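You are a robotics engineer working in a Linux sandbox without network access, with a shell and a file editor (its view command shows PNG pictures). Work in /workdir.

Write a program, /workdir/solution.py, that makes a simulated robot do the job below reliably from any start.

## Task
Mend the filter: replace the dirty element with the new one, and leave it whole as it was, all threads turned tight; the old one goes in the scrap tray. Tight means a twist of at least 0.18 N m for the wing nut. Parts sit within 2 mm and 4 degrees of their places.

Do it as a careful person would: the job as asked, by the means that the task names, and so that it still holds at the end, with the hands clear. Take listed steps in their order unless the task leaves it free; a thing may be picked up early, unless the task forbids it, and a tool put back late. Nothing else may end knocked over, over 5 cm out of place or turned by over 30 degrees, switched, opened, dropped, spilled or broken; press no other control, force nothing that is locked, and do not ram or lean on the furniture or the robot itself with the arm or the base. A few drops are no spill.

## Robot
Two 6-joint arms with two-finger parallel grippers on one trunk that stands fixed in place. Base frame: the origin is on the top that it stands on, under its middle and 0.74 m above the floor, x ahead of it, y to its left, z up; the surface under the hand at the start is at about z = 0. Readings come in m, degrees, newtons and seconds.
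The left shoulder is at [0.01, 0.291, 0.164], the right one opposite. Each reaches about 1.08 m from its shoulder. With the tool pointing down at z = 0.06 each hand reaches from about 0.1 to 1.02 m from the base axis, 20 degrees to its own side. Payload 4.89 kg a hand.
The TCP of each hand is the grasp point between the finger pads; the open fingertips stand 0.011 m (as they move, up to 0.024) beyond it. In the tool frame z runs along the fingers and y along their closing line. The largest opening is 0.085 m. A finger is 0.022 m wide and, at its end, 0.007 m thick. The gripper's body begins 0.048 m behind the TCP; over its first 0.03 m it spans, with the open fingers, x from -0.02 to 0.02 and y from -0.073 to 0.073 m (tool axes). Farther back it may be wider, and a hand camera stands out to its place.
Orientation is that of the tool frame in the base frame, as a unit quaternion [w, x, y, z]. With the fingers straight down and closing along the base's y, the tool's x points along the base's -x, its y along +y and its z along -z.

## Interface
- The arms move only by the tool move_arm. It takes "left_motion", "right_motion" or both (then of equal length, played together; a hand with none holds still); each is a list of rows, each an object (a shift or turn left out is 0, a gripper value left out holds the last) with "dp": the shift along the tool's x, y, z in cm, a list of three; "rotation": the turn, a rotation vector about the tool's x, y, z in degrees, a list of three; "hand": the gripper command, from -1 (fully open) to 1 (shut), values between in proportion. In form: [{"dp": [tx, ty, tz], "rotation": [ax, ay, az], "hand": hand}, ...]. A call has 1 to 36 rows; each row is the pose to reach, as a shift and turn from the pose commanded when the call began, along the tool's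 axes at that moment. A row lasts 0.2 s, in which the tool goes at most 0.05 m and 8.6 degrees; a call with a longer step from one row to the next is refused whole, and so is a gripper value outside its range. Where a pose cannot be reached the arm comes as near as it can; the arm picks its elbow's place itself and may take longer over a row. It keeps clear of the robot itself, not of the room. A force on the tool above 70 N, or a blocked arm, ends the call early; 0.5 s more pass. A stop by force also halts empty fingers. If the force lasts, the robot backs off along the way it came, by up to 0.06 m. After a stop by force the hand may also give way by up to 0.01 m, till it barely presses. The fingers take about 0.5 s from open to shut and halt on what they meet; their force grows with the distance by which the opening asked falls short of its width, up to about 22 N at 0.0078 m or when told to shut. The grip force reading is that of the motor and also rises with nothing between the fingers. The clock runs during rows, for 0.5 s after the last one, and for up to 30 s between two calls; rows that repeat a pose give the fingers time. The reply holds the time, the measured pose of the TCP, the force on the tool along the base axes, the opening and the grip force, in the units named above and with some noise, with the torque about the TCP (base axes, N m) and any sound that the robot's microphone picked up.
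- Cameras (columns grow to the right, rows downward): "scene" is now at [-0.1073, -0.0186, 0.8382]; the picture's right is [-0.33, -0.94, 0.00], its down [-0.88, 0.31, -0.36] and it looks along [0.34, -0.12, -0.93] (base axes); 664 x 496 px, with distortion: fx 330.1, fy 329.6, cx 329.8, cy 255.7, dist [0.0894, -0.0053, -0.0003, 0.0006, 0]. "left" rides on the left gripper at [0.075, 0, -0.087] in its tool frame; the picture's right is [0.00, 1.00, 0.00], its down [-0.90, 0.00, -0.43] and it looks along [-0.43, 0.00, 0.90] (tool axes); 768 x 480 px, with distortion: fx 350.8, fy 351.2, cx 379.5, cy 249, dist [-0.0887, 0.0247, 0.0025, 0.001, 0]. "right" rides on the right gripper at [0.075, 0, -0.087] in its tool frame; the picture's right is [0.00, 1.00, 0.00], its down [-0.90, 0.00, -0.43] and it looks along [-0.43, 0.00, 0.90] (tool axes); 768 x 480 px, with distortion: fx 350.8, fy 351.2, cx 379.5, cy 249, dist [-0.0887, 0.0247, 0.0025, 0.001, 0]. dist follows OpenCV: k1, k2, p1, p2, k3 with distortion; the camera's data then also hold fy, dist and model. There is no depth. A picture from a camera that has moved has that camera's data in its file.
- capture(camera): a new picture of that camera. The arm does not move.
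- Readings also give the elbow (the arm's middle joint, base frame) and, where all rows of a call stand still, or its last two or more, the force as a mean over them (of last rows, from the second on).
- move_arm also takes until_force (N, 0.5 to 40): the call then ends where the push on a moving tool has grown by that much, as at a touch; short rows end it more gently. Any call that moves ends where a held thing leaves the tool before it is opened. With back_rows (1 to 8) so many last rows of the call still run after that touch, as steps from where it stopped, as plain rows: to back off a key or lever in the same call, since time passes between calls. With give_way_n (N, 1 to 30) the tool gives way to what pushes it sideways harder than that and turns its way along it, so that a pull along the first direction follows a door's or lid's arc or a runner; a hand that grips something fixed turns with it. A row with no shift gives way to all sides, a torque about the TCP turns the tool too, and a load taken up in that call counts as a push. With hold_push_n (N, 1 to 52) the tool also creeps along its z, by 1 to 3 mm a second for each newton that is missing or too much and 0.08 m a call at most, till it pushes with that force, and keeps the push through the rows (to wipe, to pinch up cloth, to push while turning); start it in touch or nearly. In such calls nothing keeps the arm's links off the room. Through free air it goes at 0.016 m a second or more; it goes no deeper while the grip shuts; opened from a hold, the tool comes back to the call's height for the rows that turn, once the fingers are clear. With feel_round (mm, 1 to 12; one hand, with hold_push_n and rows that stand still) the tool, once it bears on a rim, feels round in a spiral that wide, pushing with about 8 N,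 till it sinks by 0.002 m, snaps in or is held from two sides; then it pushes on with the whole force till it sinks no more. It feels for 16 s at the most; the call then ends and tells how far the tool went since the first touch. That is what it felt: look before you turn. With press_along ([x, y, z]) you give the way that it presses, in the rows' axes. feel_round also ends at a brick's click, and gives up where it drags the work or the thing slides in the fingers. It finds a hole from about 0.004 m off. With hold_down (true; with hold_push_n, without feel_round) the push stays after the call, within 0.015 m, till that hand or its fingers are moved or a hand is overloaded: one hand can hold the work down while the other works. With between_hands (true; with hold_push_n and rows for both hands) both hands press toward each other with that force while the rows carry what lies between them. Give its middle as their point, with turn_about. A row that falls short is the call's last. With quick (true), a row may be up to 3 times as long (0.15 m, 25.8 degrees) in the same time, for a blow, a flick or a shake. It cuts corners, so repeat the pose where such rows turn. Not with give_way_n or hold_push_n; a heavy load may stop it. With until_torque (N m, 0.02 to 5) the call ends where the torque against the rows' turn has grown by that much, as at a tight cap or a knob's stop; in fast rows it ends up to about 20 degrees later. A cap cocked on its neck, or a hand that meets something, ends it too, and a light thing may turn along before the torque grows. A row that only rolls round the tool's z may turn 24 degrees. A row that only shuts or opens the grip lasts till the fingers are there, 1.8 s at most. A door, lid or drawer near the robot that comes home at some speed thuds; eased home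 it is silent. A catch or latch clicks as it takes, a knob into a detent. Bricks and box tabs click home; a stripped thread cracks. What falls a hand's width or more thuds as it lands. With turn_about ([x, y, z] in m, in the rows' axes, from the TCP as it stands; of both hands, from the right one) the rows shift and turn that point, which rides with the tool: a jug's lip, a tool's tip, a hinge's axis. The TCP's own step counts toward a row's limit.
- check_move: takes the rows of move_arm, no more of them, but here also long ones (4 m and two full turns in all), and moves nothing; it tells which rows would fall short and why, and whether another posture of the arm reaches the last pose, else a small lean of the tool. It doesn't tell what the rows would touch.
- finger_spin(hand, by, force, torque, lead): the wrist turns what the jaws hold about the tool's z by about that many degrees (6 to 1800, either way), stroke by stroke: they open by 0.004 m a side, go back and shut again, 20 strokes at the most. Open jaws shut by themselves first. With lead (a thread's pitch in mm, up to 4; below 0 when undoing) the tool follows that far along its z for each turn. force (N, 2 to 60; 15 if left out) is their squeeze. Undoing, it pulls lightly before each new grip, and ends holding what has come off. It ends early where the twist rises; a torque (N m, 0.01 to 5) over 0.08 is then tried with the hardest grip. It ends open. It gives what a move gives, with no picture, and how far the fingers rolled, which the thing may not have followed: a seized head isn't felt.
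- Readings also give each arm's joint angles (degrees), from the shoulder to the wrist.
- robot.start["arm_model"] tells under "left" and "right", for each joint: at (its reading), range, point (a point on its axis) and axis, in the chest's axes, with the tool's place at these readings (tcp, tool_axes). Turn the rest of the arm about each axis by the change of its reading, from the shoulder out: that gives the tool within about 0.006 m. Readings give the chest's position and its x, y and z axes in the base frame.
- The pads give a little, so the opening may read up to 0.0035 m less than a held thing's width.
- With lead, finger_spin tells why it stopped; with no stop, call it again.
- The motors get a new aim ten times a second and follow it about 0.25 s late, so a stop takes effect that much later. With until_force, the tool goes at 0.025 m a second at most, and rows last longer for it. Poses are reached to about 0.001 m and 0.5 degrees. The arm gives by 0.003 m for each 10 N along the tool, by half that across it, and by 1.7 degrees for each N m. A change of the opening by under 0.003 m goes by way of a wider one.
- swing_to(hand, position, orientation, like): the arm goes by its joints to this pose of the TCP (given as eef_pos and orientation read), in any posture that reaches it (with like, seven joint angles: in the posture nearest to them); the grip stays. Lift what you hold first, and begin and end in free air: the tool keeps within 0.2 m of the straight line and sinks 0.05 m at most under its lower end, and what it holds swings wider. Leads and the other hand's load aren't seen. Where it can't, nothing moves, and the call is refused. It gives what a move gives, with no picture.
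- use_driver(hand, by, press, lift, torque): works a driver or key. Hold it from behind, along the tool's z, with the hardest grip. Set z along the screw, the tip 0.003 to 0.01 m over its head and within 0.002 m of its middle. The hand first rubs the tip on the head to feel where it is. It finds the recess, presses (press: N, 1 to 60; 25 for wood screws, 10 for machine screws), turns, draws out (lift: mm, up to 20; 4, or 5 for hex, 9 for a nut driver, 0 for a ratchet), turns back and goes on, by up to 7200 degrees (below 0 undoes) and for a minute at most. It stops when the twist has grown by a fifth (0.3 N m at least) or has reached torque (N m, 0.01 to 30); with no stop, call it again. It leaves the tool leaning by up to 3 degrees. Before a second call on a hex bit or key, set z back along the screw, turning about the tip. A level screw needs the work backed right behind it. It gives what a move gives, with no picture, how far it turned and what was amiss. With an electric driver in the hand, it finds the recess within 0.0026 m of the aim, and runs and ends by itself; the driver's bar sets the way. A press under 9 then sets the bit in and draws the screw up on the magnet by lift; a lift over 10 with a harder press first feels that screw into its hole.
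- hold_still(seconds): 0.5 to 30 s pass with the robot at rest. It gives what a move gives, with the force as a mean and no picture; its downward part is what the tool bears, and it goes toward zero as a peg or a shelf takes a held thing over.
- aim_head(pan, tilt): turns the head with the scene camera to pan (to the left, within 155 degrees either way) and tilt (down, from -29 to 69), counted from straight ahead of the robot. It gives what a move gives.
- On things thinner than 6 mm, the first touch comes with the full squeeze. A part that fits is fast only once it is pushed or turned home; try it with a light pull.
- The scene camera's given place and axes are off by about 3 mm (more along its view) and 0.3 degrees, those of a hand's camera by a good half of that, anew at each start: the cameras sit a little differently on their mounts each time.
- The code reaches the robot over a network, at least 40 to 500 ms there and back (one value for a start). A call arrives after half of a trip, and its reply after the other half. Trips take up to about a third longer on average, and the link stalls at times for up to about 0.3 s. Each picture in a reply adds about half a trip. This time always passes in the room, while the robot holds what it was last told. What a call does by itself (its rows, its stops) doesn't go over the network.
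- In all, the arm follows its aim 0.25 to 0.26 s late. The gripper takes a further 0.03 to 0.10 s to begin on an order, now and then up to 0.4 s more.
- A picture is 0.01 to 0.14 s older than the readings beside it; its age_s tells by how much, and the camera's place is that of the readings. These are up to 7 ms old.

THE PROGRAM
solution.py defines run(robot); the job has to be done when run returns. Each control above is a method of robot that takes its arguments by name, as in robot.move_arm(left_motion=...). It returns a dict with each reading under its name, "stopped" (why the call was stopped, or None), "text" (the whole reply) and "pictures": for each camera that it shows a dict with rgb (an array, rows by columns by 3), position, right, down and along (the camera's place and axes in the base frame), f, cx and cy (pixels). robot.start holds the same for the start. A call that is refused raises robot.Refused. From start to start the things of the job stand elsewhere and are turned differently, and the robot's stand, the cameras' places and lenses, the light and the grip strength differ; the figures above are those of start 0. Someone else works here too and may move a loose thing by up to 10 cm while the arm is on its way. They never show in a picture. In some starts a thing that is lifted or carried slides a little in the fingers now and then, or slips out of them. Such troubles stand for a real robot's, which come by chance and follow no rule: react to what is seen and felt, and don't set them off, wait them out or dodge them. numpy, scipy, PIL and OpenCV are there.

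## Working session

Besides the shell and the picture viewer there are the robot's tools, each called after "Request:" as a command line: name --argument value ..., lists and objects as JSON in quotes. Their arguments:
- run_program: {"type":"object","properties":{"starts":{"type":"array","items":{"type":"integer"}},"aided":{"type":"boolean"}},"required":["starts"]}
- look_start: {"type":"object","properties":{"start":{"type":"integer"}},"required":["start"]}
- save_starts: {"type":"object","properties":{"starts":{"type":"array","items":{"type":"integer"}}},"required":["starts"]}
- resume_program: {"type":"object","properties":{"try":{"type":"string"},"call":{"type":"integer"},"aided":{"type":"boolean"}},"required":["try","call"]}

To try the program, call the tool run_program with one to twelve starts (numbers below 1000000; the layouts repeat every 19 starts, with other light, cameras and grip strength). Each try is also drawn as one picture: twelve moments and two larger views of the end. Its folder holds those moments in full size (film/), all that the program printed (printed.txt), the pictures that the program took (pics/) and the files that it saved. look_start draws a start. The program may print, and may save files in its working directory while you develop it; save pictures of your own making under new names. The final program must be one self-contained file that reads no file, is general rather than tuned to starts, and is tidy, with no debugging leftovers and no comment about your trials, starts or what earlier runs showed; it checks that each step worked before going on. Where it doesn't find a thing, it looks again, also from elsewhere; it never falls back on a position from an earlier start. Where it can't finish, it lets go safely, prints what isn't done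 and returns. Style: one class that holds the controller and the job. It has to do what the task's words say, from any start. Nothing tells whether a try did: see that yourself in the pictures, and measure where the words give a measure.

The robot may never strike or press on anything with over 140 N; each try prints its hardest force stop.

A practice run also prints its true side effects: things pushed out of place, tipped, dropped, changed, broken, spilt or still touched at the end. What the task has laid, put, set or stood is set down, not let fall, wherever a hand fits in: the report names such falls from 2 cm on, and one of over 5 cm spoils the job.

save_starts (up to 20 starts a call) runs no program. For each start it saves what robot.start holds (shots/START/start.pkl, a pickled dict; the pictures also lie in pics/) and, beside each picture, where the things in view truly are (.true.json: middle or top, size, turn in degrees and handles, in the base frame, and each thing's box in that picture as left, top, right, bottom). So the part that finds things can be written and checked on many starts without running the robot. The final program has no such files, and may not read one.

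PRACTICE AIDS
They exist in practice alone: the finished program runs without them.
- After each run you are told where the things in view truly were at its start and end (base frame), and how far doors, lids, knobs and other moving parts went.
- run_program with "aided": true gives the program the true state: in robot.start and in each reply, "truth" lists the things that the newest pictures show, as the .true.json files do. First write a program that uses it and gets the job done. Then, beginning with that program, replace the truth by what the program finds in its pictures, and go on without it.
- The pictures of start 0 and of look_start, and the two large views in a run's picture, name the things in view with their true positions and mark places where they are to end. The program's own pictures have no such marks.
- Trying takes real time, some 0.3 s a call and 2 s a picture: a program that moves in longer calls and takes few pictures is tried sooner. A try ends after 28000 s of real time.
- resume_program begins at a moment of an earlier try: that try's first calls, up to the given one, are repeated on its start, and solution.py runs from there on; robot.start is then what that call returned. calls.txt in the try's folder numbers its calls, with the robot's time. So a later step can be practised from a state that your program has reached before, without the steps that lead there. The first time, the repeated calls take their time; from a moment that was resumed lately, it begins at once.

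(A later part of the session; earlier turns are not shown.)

View /workdir/runs/020_start14/film.png

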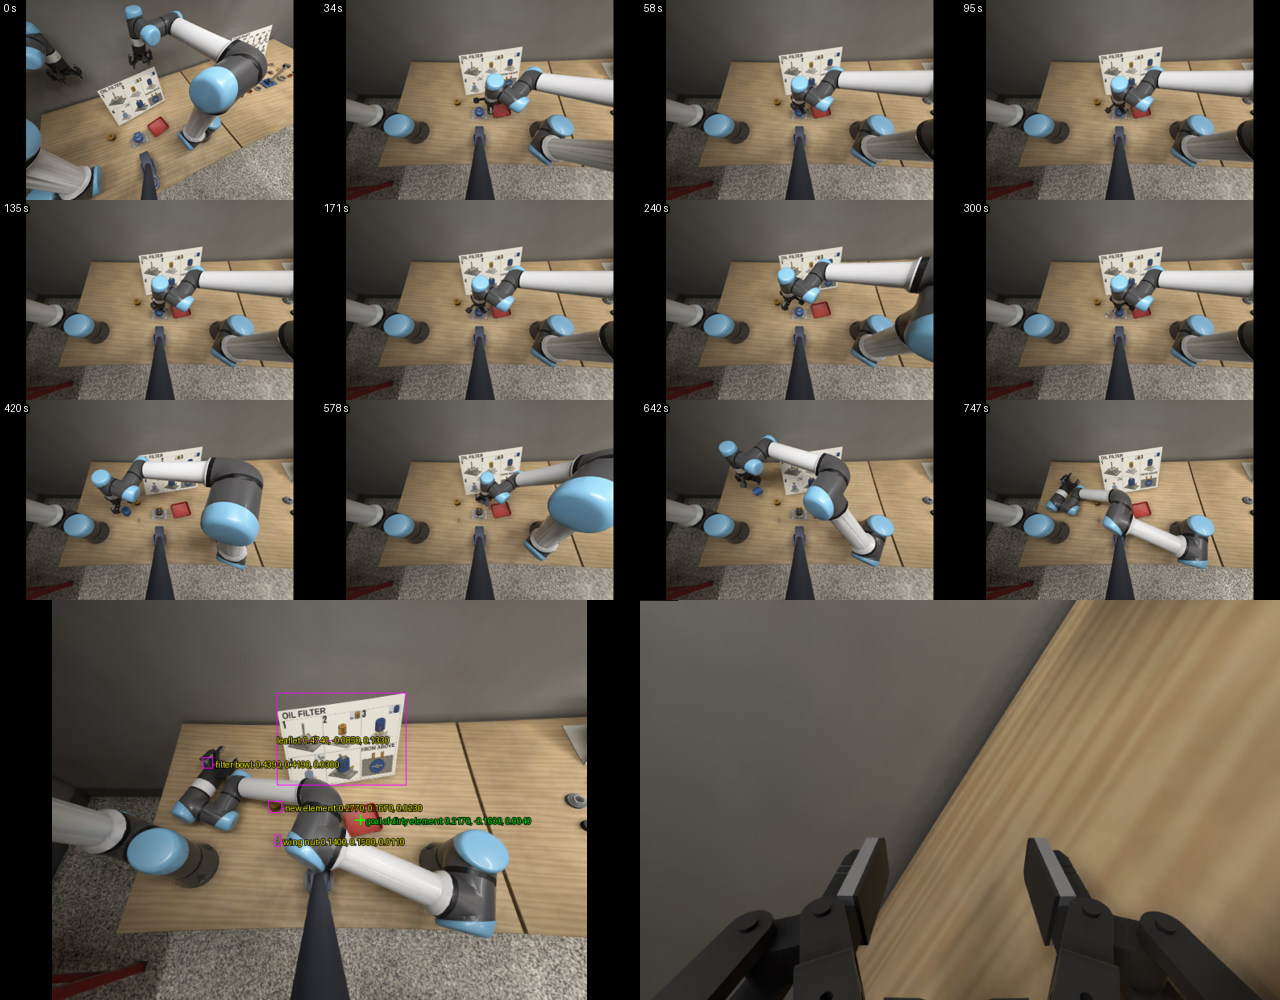

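```bash
cd /workdir && sed -n 1352,1364p runs/020_start14/log.txt | tr -s ' ' | cut -c1-330; grep -B4 "LOST wing" runs/020_start14/log.txt | grep "#" | tr -s ' ' | cut -c1-80;  grep "left the tool" runs/020_start14/log.txt | tr -s ' ' | cut -c1-120; tail -12 runs/020_start14/calls.txt | cut -c1-200
```

```text
 . check right hand would fall short: row 7, 8, 10, 11, 12 (row 7: joint 3 at its end (1 is at the shoulder); short by 0.008 m and 34.0 degrees; no clear posture reaches
 . check right hand would fall short: row 7, 9, 10, 11, 12 (row 7: joint 3 at its end (1 is at the shoulder); short by 0.007 m and 28.0 degrees; no clear posture reaches
 . check right hand would fall short: row 8, 9, 10, 11, 12 (row 8: joint 6 at its end (1 is at the shoulder); short by 0.001 m and 51.0 degrees; no clear posture reaches
 . check right hand would fall short: row 7, 8, 9, 10, 11, 12 (row 7: joint 3 at its end (1 is at the shoulder); short by 0.019 m and 22.0 degrees; no clear posture reac
 . check right hand would fall short: row 7, 8, 9, 10, 11, 12 (row 7: joint 3 at its end (1 is at the shoulder); short by 0.02 m and 24.0 degrees; no clear posture reach
 . check right hand would fall short: row 7, 8, 9, 10, 11, 12 (row 7: joint 3 at its end (1 is at the shoulder); short by 0.02 m and 27.0 degrees; no clear posture reach
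 . check right hand would fall short: row 7, 8, 9, 10, 11, 12 (row 7: joint 3 at its end (1 is at the shoulder); short by 0.02 m and 30.0 degrees; no clear posture reach
 . check right hand would fall short: row 7, 8, 9, 10, 11, 12 (row 7: joint 3 at its end (1 is at the shoulder); short by 0.019 m and 31.0 degrees; another posture of th
 . check right hand would fall short: row 7, 8 (row 7: joint 3 at its end (1 is at the shoulder); short by 0.018 m and 29.0 degrees; another posture of the arm reaches t
 . #552 move t730.0 [0.3604 0.3160 0.1675 82 15] w0.0577 f29 F[-0.1, 0.2, -0.4] Tz0.00 
 . #553 move t731.5 [0.3687 0.3132 0.1682 98 23] w0.0577 f28 F[0.5, -0.4, -1.2] Tz-0.03 
 . #554 move t734.9 [0.4080 0.2993 0.1058 165 60] w0.0577 f28 F[0.9, 0.2, -0.6] Tz0.01 
 > put_down [0.4093 0.3002 0.0403 165 60]
 . #100 move t155.3 [0.1845 0.0003 0.1681 130 0] w0.0000 f24 F[-0.2, 0.3, 0.1] T
 . #114 move t177.9 [0.1912 0.0158 0.1685 56 -2] w0.0001 f24 F[0.5, 1.3, -0.3] T
 . #126 move t197.1 [0.1891 0.0132 0.1696 62 -2] w0.0000 f23 F[0.3, -0.9, 0.2] T
 . #139 move t217.8 [0.1888 0.0079 0.1687 62 -1] w0.0002 f23 F[0.4, 0.0, 0.1] Tz
 . #152 move t237.5 [0.1899 0.0145 0.1683 59 -2] w0.0001 f22 F[-0.4, 0.0, -0.5] 
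 . #164 move t255.9 [0.1873 0.0104 0.1684 62 -1] w0.0002 f24 F[-0.3, 0.5, 0.5] T
 . #177 move t275.8 [0.1885 0.0101 0.1687 62 -1] w0.0000 f24 F[0.0, 0.6, 0.6] Tz
 . #232 move t340.0 [0.1848 0.0916 0.1687 121 -0] w0.0181 f28 F[0.3, -0.1, 0.0] 
 . #234 move t344.2 [0.3226 0.3292 0.1680 60 -0] w0.0002 f22 F[0.1, 0.4, 0.1] Tz
 . #235 move t344.9 [0.3225 0.3290 0.1678 60 -0] w0.0002 f22 F[-1.8, -0.2, -0.4]
 . #112 move t174.5 [0.1908 0.0147 0.1400 56 -2] w0.0001 f23 F[0.7, -0.8, 0.5] Tz-0.03 stopped in row 7 (right hand): th
 . #124 move t193.8 [0.1894 0.0130 0.1383 61 -2] w0.0000 f24 F[0.3, -0.4, 1.1] Tz0.00 stopped in row 8 (right hand): the
 . #137 move t214.4 [0.1888 0.0076 0.1379 62 -1] w0.0002 f23 F[-0.6, 0.1, 0.9] Tz0.00 stopped in row 8 (right hand): the
 . #150 move t234.2 [0.1898 0.0149 0.1393 59 -2] w0.0001 f22 F[-0.4, 0.7, -0.3] Tz0.03 stopped in row 8 (right hand): th
 . #162 move t252.6 [0.1883 0.0103 0.1386 61 -1] w0.0002 f24 F[-0.2, -0.2, 0.0] Tz0.03 stopped in row 7 (right hand): th
 . #175 move t272.4 [0.1886 0.0097 0.1379 62 -1] w0.0000 f23 F[0.1, 0.5, 0.7] Tz0.04 stopped in row 7 (right hand): the 
 . #188 move t292.2 [0.1882 0.0064 0.1376 61 -1] w0.0000 f23 F[-0.2, 0.3, 0.3] Tz-0.03 stopped in row 8 (right hand): th
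 . #235 move t344.9 [0.3225 0.3290 0.1678 60 -0] w0.0002 f22 F[-1.8, -0.2, -0.4] Tz0.00 stopped in row 1 (right hand): t
552 730.0 s move_arm
553 731.5 s move_arm
554 734.9 s move_arm
555 737.9 s move_arm
556 740.3 s move_arm
557 741.3 s move_arm
558 742.7 s move_arm
559 743.7 s move_arm
560 743.9 s check_move
561 744.9 s move_arm
562 746.2 s move_arm
563 746.9 s move_arm
```

```bash
cd /workdir && wc -l job.py && sed -n 1,420p job.py
```

```text
1044 job.py
"""Replace the element of the oil filter.

The right arm takes off the wing nut and the bowl and sets them aside, puts the old
element in the scrap tray, stacks the new element, the bowl and the nut on the stud
and tightens the nut. The left arm keeps out of the way.
"""
from contextlib import suppress
from types import SimpleNamespace

import cv2
import numpy as np
from scipy.optimize import minimize
from scipy.spatial.transform import Rotation


class FilterChange:
    """The controller and the job, in metres, degrees and newtons.

    A place is (x, y, z, heading, tilt): the middle of a thing, the way it is turned
    about the vertical, and how far its top tilts that way. The hand's place is that of
    its grasp point; at heading and tilt 0 it points down and closes along y, with its
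    camera toward -x.
    """

    X, Y, Z, HEADING, TILT = range(5)
    UP = np.array([0.0, 0.0, 1.0, 0.0, 0.0])

    OPEN = 0.085            # widest opening of the fingers
    LOOK = 0.145            # height of the hand for a close look
    CRUISE = 0.168          # height at which a held part clears the stud
    HIGH = 0.40             # height at which the hands clear everything
    ROOM = 0.016            # clearance beyond which more is no better
    TRIES = 12              # grips that one step of the job may take

    STUD_TIP = 0.102
    THREAD_START = 0.098    # height of the nut's foot where its thread takes
    PITCH = 0.00125
    WING_GRIP = 0.026       # grasp point over the nut's middle, for turning it
    TIGHT = 0.27            # N m, half as much again as the task asks for

    def __init__(self, robot):
        self.robot = robot
        self.reading = robot.start
        self.camera_shift = np.zeros(3)
        self.table = None
        self.held = None
        self.hold = np.eye(4)
        self.held_width = 0.0
        self.doubted = np.zeros(2)
        self.missed = []

        wing = np.array([(x, y, z) for x in (-0.002, 0.002) for y, z in (
            (0.007, -0.008), (0.006, 0.001), (0.0135, 0.010), (0.017, 0.0115),
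            (0.0205, 0.009), (0.021, 0.004), (0.016, -0.004))])
        hub = self.lathe((0.009, -0.011), (0.009, -0.008), (0.007, 0.001))
        cup = self.lathe((0.029, -0.03), (0.029, 0.021), (0.027, 0.0255),
                         (0.022, 0.028), (0.011, 0.03))
        drum = self.lathe((0.0225, -0.0225), (0.0225, 0.0225))
        self.nut = self.part("wing nut", [hub, wing, wing * (1, -1, 1)], 0.018, 0.090, 0.011)
        self.bowl = self.part("bowl", [cup], 0.058, 0.030, 0.016)
        self.old = self.part("old element", [drum], 0.045, 0.036, 0.0135)
        self.new = self.part("new element", [drum], 0.045, 0.036, 0.0135)
        self.nut.rests = [(0.007, 117), (0.0115, 180)]
        self.bowl.rests.append((0.03, 180))
        self.parts = [self.nut, self.bowl, self.old, self.new]

        self.tray = self.thing(
            "scrap tray", [self.block((-0.061, 0.061), (-0.051, 0.051), (-0.0125, 0.0125))],
            [self.solid((0.007, 0.059, 0.017), x=x) for x in (-0.062, 0.062)]
            + [self.solid((0.069, 0.007, 0.017), y=y) for y in (-0.052, 0.052)])
        self.leaflet = self.thing(
            "leaflet", [self.block((0,), (-0.21, 0.21), (-0.15, 0.15))
                        @ self.frame(tilt=28)[:3, :3].T],
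            [self.solid((0.042, 0.217, 0.155), x=0.027, z=-0.014, tilt=28),
             self.solid((0.06, 0.21, 0.065), x=0.06, z=-0.07)])
        self.base = self.thing(
            "filter base", [self.block((-0.035, 0.035), (-0.06, 0.06), (-0.003, 0.003)),
                            self.lathe((0.036, 0.003), (0.034, 0.027)),
                            self.lathe((0.005, 0.027), (0.005, self.STUD_TIP))]
            + [self.block((0.035, 0.055), (y - 0.003, y + 0.003), (0.009, 0.015)) for y in (-0.016, 0.016)],
            [self.solid((0.039, 0.064, 0.011)), self.solid((0.039, 0.04, 0.03)),
             self.solid((0.015, 0.026, 0.022), x=0.045), self.solid((0.008, 0.008, 0.05), 0.008, z=0.05)])
        self.mast = self.thing(
            "mast", [self.block((-0.04, 0.078), (-0.027, 0.027), (0.09, 0.11)),
                     self.lathe((0.06, 0.0), (0.06, 0.03), (0.04, 0.09)),
                     self.lathe((0.022, 0.1), (0.022, 0.2))]
            + [self.lathe((0.09, 0.0), (0.09, 0.1)) + (0.06, y, 0) for y in (-0.42, 0.42)],
            [self.solid((0.078, 0.027, 0.055), z=0.055), self.solid((0.06, 0.06, 0.03), 0.06),
             self.solid((0.022, 0.022, 0.8), 0.022)]
            + [self.solid((0.09, 0.09, 0.25), 0.09, x=0.06, y=y) for y in (-0.42, 0.42)])
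        self.mast.place = np.zeros(5)
        self.wall = self.thing("wall", [self.block((0,), (0,), (0,))],
                               [self.solid((0.5, 2, 2), x=0.5)])
        self.things = self.parts + [self.tray, self.leaflet, self.base, self.mast, self.wall]

    # ------------------------------------------------------------------ the job

    def run(self):
        """Do the steps in order; where one fails, let go safely and say what is left."""
        steps = [("find the filter", self.prepare),
                 ("take the wing nut off", lambda: self.bring(self.nut, self.set_aside)),
                 ("take the bowl off", lambda: self.bring(self.bowl, self.set_aside)),
                 ("scrap the old element", lambda: self.bring(self.old, self.scrap)),
                 ("fit the new element", lambda: self.bring(self.new, self.fit_on)),
                 ("fit the bowl", lambda: self.bring(self.bowl, self.fit_on)),
                 ("tighten the wing nut", lambda: self.bring(self.nut, self.screw_on)),
                 ("check the result", self.inspect)]
        try:
            while steps:
                steps[0][1]()
                steps.pop(0)
            print("The filter is mended.")
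        except (RuntimeError, LookupError, self.robot.Refused) as error:
            print(f"Stopped: {error}. Not done: {', '.join(name for name, _ in steps)}.")
        self.withdraw()

    def prepare(self):
        """Clear the view, survey the table and measure the filter."""
        for arm in ("left", "right"):
            self.move([*self.hand(arm)[:2], self.HIGH, 0, 0], arm=arm)
        for x, y, heading in ((0.40, 0.80, 40), (0.0, 0.98, 95), (-0.38, 0.75, 150)):
            self.move([x, y, self.HIGH, heading, 0], arm="left")
        self.set_fingers(self.OPEN)
        survey = self.look_from_head(0)
        self.bowl.floor = self.bowl.seat
        for thing in (self.leaflet, self.tray, self.new, self.bowl):
            thing.place = next(self.leads(thing, survey), None)
        if not self.locate(self.bowl):
            raise RuntimeError("the filter is not in sight")
        self.measure_filter()
        self.bowl.floor = 0.0
        for thing in self.parts + [self.tray, self.base]:
            if thing.place is not None:
                survey.wood |= ~self.uncovered(survey, thing.shape, self.frame(*thing.place))
        self.table = survey
        far_edge = max(x for x in np.arange(0.3, 1, 0.01) for y in (-0.4, 0.45) if self.is_table((x, y)))
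        self.wall.place = np.array([far_edge - 0.02, 0, 0, 0, 0])

    def measure_filter(self):
        """Find the stud, and the hand camera's own offset, from two opposite views."""
        views, places = [], []
        for heading in (90, -90):
            self.travel([*self.bowl.place[:2], self.LOOK, heading, 0])
            views.append(self.look())
            blob = self.blob_at(self.bowl, views[-1], self.bowl.place)
            quality, place = self.fit(self.bowl, [blob], self.bowl.place, [self.X, self.Y])
            if quality < 0.8:
                raise RuntimeError("the bowl could not be measured")
            places.append(place)
        stud = np.mean(places, axis=0)[:2]
        self.camera_shift = views[0].pose[:3, :3].T @ (places[1] - places[0])[:3] / 2
        for part in (self.bowl, self.old, self.nut):
            part.place = np.array([*stud, part.seat + part.half[2], 0, 0])
        self.base.place = np.array([*stud, 0.003, 0, 0])
        view = self.look()
        _, self.base.place = self.best_heading(self.base, self.base.place, view,
                                               ~view.wood)

    def bring(self, part, deliver):
        """Fetch a part and deliver it, starting over whenever a check fails."""
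        for _ in range(self.TRIES):
            if self.fetch(part) and deliver(part):
                return
        raise RuntimeError(f"the {part.name} could not be put in its place")

    def scrap(self, part):
        """Set the held part down in the middle of the tray and see that it stays there."""
        for _ in range(self.TRIES):
            if not self.locate(self.tray):
                raise RuntimeError("the scrap tray is not in sight")
            if not self.holding():
                return False
            goal = self.choose([self.put_down_place(self.tray.place, heading, 0)
                                for heading in self.headings()], self.held_width + 0.02)
            self.travel(goal + 0.035 * self.UP)
            if not self.holding():
                return False
            if self.stays(self.tray):
                return self.put_down(goal) and self.is_scrapped()
        return False

    def is_scrapped(self):
        if not (self.locate(self.tray) and self.locate(self.old)):
            return False
        inside = self.apply(np.linalg.inv(self.frame(*self.tray.place)), self.old.place[:3])
        return bool(np.all(np.abs(inside) < self.tray.half + (-0.012, -0.012, 0.012)))

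    def fit_on(self, part):
        """Lower the held part over the stud to its seat, and see that it sits there."""
        seat = np.array([*self.base.place[:2], part.seat + part.half[2], 0, 0])
        if not self.lower_over_stud(part, part.seat):
            return False
        self.release(seat)
        return self.is_seated(part)

    def is_seated(self, part):
        """Whether a part is on its seat; one that is not even upright on the stud is astray."""
        seat = np.array([*self.base.place[:2], part.seat + part.half[2], 0, 0])
        blob = self.blob_at(part, self.look_at(seat), seat)
        quality, place = self.fit(part, [blob], seat, [self.Z])
        gap = place[2] - seat[2]
        part.astray = quality < 0.75 or not -0.004 < gap < 0.012
        if not part.astray:
            part.place = place
        return not part.astray and gap < 0.004

    def lower_over_stud(self, part, foot):
        """Bring the held part's foot down the stud to that height, feeling for the hole."""
        goal = self.choose([self.put_down_place(self.base.place, heading, 0, foot)
                            for heading in ([130] if part is self.nut else self.headings())],
                           self.held_width + 0.02)
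        self.travel(goal + (self.STUD_TIP + 0.012 - foot) * self.UP)
        self.settle(goal + (self.STUD_TIP + 0.010 - foot) * self.UP)
        for feel in range(4):
            if not self.holding():
                return False
            self.move([*self.hand()[:2], goal[2] - 0.008, *goal[3:]], step=0.003, until_force=4)
            if not self.holding():
                return False
            if self.hand()[2] < goal[2] + 0.005 and (feel or part is not self.nut):
                return True
            self.call("move_arm", right_motion=[{}] * 2, hold_push_n=8, feel_round=4 + 2 * feel)
        self.set_aside(part)
        return False

    def inspect(self):
        if not self.is_scrapped():
            self.bring(self.old, self.scrap)
        if not self.is_seated(self.bowl):
            raise RuntimeError("the bowl is not on its seat")

    def withdraw(self):
        """Put down whatever is held and lift the hand clear."""
        try:
            if self.held:
                self.set_aside(self.held)
            self.set_fingers(self.OPEN)
            self.move([*self.hand()[:2], self.HIGH, *self.hand()[3:]])
        except (RuntimeError, LookupError, self.robot.Refused) as error:
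            print(f"The hand could not withdraw: {error}.")

    # ----------------------------------------------------------------- the thread

    def sees_nut_on_bowl(self):
        """Whether the nut shows against the bowl, on the stud or beside it; note its place."""
        nut = self.nut
        places = [np.array([*self.base.place[:2], nut.place[2], 0, 0])]
        if nut.astray:
            places[0][2] = self.THREAD_START + nut.half[2]
            places += [[*self.apply(self.frame(*places[0][:2], nut.seat, angle), (way, 0, nut.half[2])), 0, 0]
                       for way in (0.014, 0.021) for angle in range(0, 360, 24)]
        view = self.look_at(places[0], self.headings(), beyond=0.065)
        bowl = self.paint(view, self.bowl.shape, self.frame(*self.bowl.place))
        grey = np.where(bowl, view.blue < 0.4, 0.3)
        cover, place = max((self.best_heading(nut, place, view, grey) for place in places),
                           key=lambda one: one[0])
        nut.astray = cover < 0.4
        if not nut.astray:
            nut.place = place
        return not nut.astray

    def unscrew(self):
        """Turn the nut off in strokes; return whether it ends loose in the fingers."""
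        for _ in range(24):
            stroke = self.grip_wings(undo=True)
            if not stroke:
                break
            self.turn_nut(stroke)
            if not self.is_fast():
                self.take_hold(self.nut, self.hand() + (0, 0, -self.WING_GRIP, 90, 0))
                return True
        return False

    def screw_on(self, nut):
        """Start the held nut on its thread and turn it down until it is tight."""
        if not self.lower_over_stud(nut, self.THREAD_START):
            return False
        self.twist(-180, hold_push_n=4)
        if not self.holding():
            return False
        if not self.is_fast():
            self.set_aside(nut)
            return False
        self.held = None
        nut.place = np.array([*self.base.place[:2], self.THREAD_START + nut.half[2] - self.PITCH / 2,
                              self.hand()[self.HEADING] + 90, 0])
        tight = self.tighten()
        self.release(nut.place)
        return tight and self.nut_gap() < 0.002

    def tighten(self):
        """Run the nut down and draw it tight in small turns; return whether it got tight."""
        for _ in range(24):
            stroke = self.grip_wings(undo=False)
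            if not stroke:
                break
            slack = self.read_twist()
            pace = 20 if self.nut_gap() > 0.002 else 8
            if not self.turn_nut(stroke, pace=pace, until_torque=0.1):
                continue
            while self.hand()[self.HEADING] > -85:
                missing = self.TIGHT - (self.read_twist() - slack)
                if missing <= 0:
                    return True
                if self.turn_nut(-np.clip(missing / 0.02, 1.5, 8)):
                    return False
        return False

    def nut_gap(self):
        return self.nut.place[2] - self.nut.half[2] - self.nut.seat

    def grip_wings(self, undo):
        """Grip the nut's wings at the start of the wrist's range; return the stroke ahead."""
        wings = self.nut.place[self.HEADING] + 90
        start = (wings + 70) % 180 - 70 if undo else 150 - (150 - wings) % 180
        goal = np.array([*self.nut.place[:2], self.nut.place[2] + self.WING_GRIP, start, 0])
        self.set_fingers(0.055)
        if np.linalg.norm(self.hand()[:3] - goal[:3]) > 0.008:
            self.travel(goal + 0.015 * self.UP)
            self.move(goal, step=0.003, until_force=5)
        if abs(start - self.hand()[self.HEADING]) > 1:
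            self.twist(start - self.hand()[self.HEADING])
        for _ in range(4):
            self.settle(goal)
            width = self.set_fingers(0)
            if 0.002 < width < 0.007:
                return (130 if undo else -50) - start
            self.set_fingers(0.055)
            goal += (0.001 if width > 0.002 else -0.0015) * self.UP
        return 0

    def turn_nut(self, angle, **options):
        """Turn the gripped nut along its thread and keep count; return any stop."""
        before = self.hand()
        stop = self.twist(angle, angle * self.PITCH / 360, **options)
        turned = (self.hand() - before)[self.HEADING]
        if abs(turned) > 170:       # half a turn swings the hand to the far side of the stud
            axis = (before + self.hand())[:2] / 2
            self.nut.place[:2] = self.base.place[:2] = (self.base.place[:2] + axis) / 2
        self.nut.place[self.HEADING] = self.hand()[self.HEADING] + 90
        self.nut.place[2] = np.clip(self.nut.place[2] + turned * self.PITCH / 360,
                                    self.nut.seat + self.nut.half[2],
                                    self.THREAD_START + self.nut.half[2])
        return stop

    def is_fast(self, force=3):
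        """Pull with so much force: a part that is loose comes up with the hand."""
        stop = self.move(self.hand() + 0.007 * self.UP, step=0.001, until_force=force)
        return bool(stop) and "left the tool" not in stop

    def read_twist(self):
        """The torque with which the nut resists tightening, as a mean of several readings."""
        readings = []
        for _ in range(5):
            self.call("hold_still", seconds=0.5)
            readings.append(self.reading["right_ft_torque"][2])
        return np.mean(readings)

    # ------------------------------------------------------ picking and placing

    def fetch(self, part):
        """Grip a part upright from above; one that has fallen over is set right instead."""
        if self.held:
            self.set_aside(self.held)
        if part is self.nut and (part.astray or self.is_on_stud(part)):
            if self.sees_nut_on_bowl() and np.allclose(part.place[:2], self.base.place[:2]):
                return self.unscrew()
        elif part.astray:
            self.is_seated(part)
        if (part.astray or not self.is_on_stud(part)) and not self.locate(part):
            if part is self.nut and self.feel_for_nut():
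                return False
            raise RuntimeError(f"the {part.name} is not in sight")
        across = self.wrap(part.place[self.HEADING] + np.array([90, 270]))
        grips = [np.array([*part.place[:2], part.place[2] + part.grip + 0.004, heading, 0])
                 for heading in (across if part is self.nut else self.headings())]
        if not part.place[self.TILT]:
            with suppress(LookupError):
                return self.pick(part, grips, part.width - 0.004, 0.04 if part is self.old else 0.03)
        self.set_right(part)
        return False

    def feel_for_nut(self):
        """Grip along each end of the base plate, where the nut does not show, and clear it."""
        for end in (0.049, -0.049):
            point = self.apply(self.frame(*self.base.place), (0, end, 0.014))
            self.nut.place, self.doubted = np.array([*point, self.base.place[3] + 90, 0]), point[:2]
            grips = [self.pinch(point, self.base.place[3] + turn, lean, 0, 0.004)
                     for lean in (0, -10, 10) for turn in (90, 270)]
            with suppress(LookupError):
                if self.pick(self.nut, grips, 0.003, self.OPEN):
                    self.set_aside(self.nut)
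                    self.nut.astray = True
                    return True
        return False

    def set_right(self, part):
        """Stand a toppled part up or, where there is no room for that, lay it in the open."""
        facing = part.place[self.HEADING]
        part.astray = True
        for grips, least, tilt in self.low_grips(part):
            with suppress(LookupError):
                self.pick(part, grips, least, 0.016)
                break
        else:
            raise RuntimeError(f"there is no room to grip the {part.name}")
        if self.held:
            heading, lean = self.hand()[3:]
            upright = np.clip(lean - tilt * np.cos(np.radians(heading - facing)), -30, 60)
            self.set_aside(part, heading + 180 - facing, upright, room=0.15)
            part.astray = True

    def low_grips(self, part):
        """Yield groups of grips, best first, with their least width and the tilt to undo."""
        facing, tilt = part.place[3:]
        point, width = self.apply(self.frame(*part.place), (0, 0, 0.6 * part.grip)), 2 * part.half[1]
        for ways in ([(180, -30), (0, 60)], [(180, -15), (0, 45)], [(180, 0), (0, 30), (0, 0)]):
            yield ([self.pinch(point, facing + turn, lean, width, 0.017) for turn, lean in ways],
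                   width - 0.006, tilt)
        for offsets in ([(0, 0, 0)], [(0.007, 0, 0), (-0.007, 0, 0), (0, 0, 0.006)]):
```

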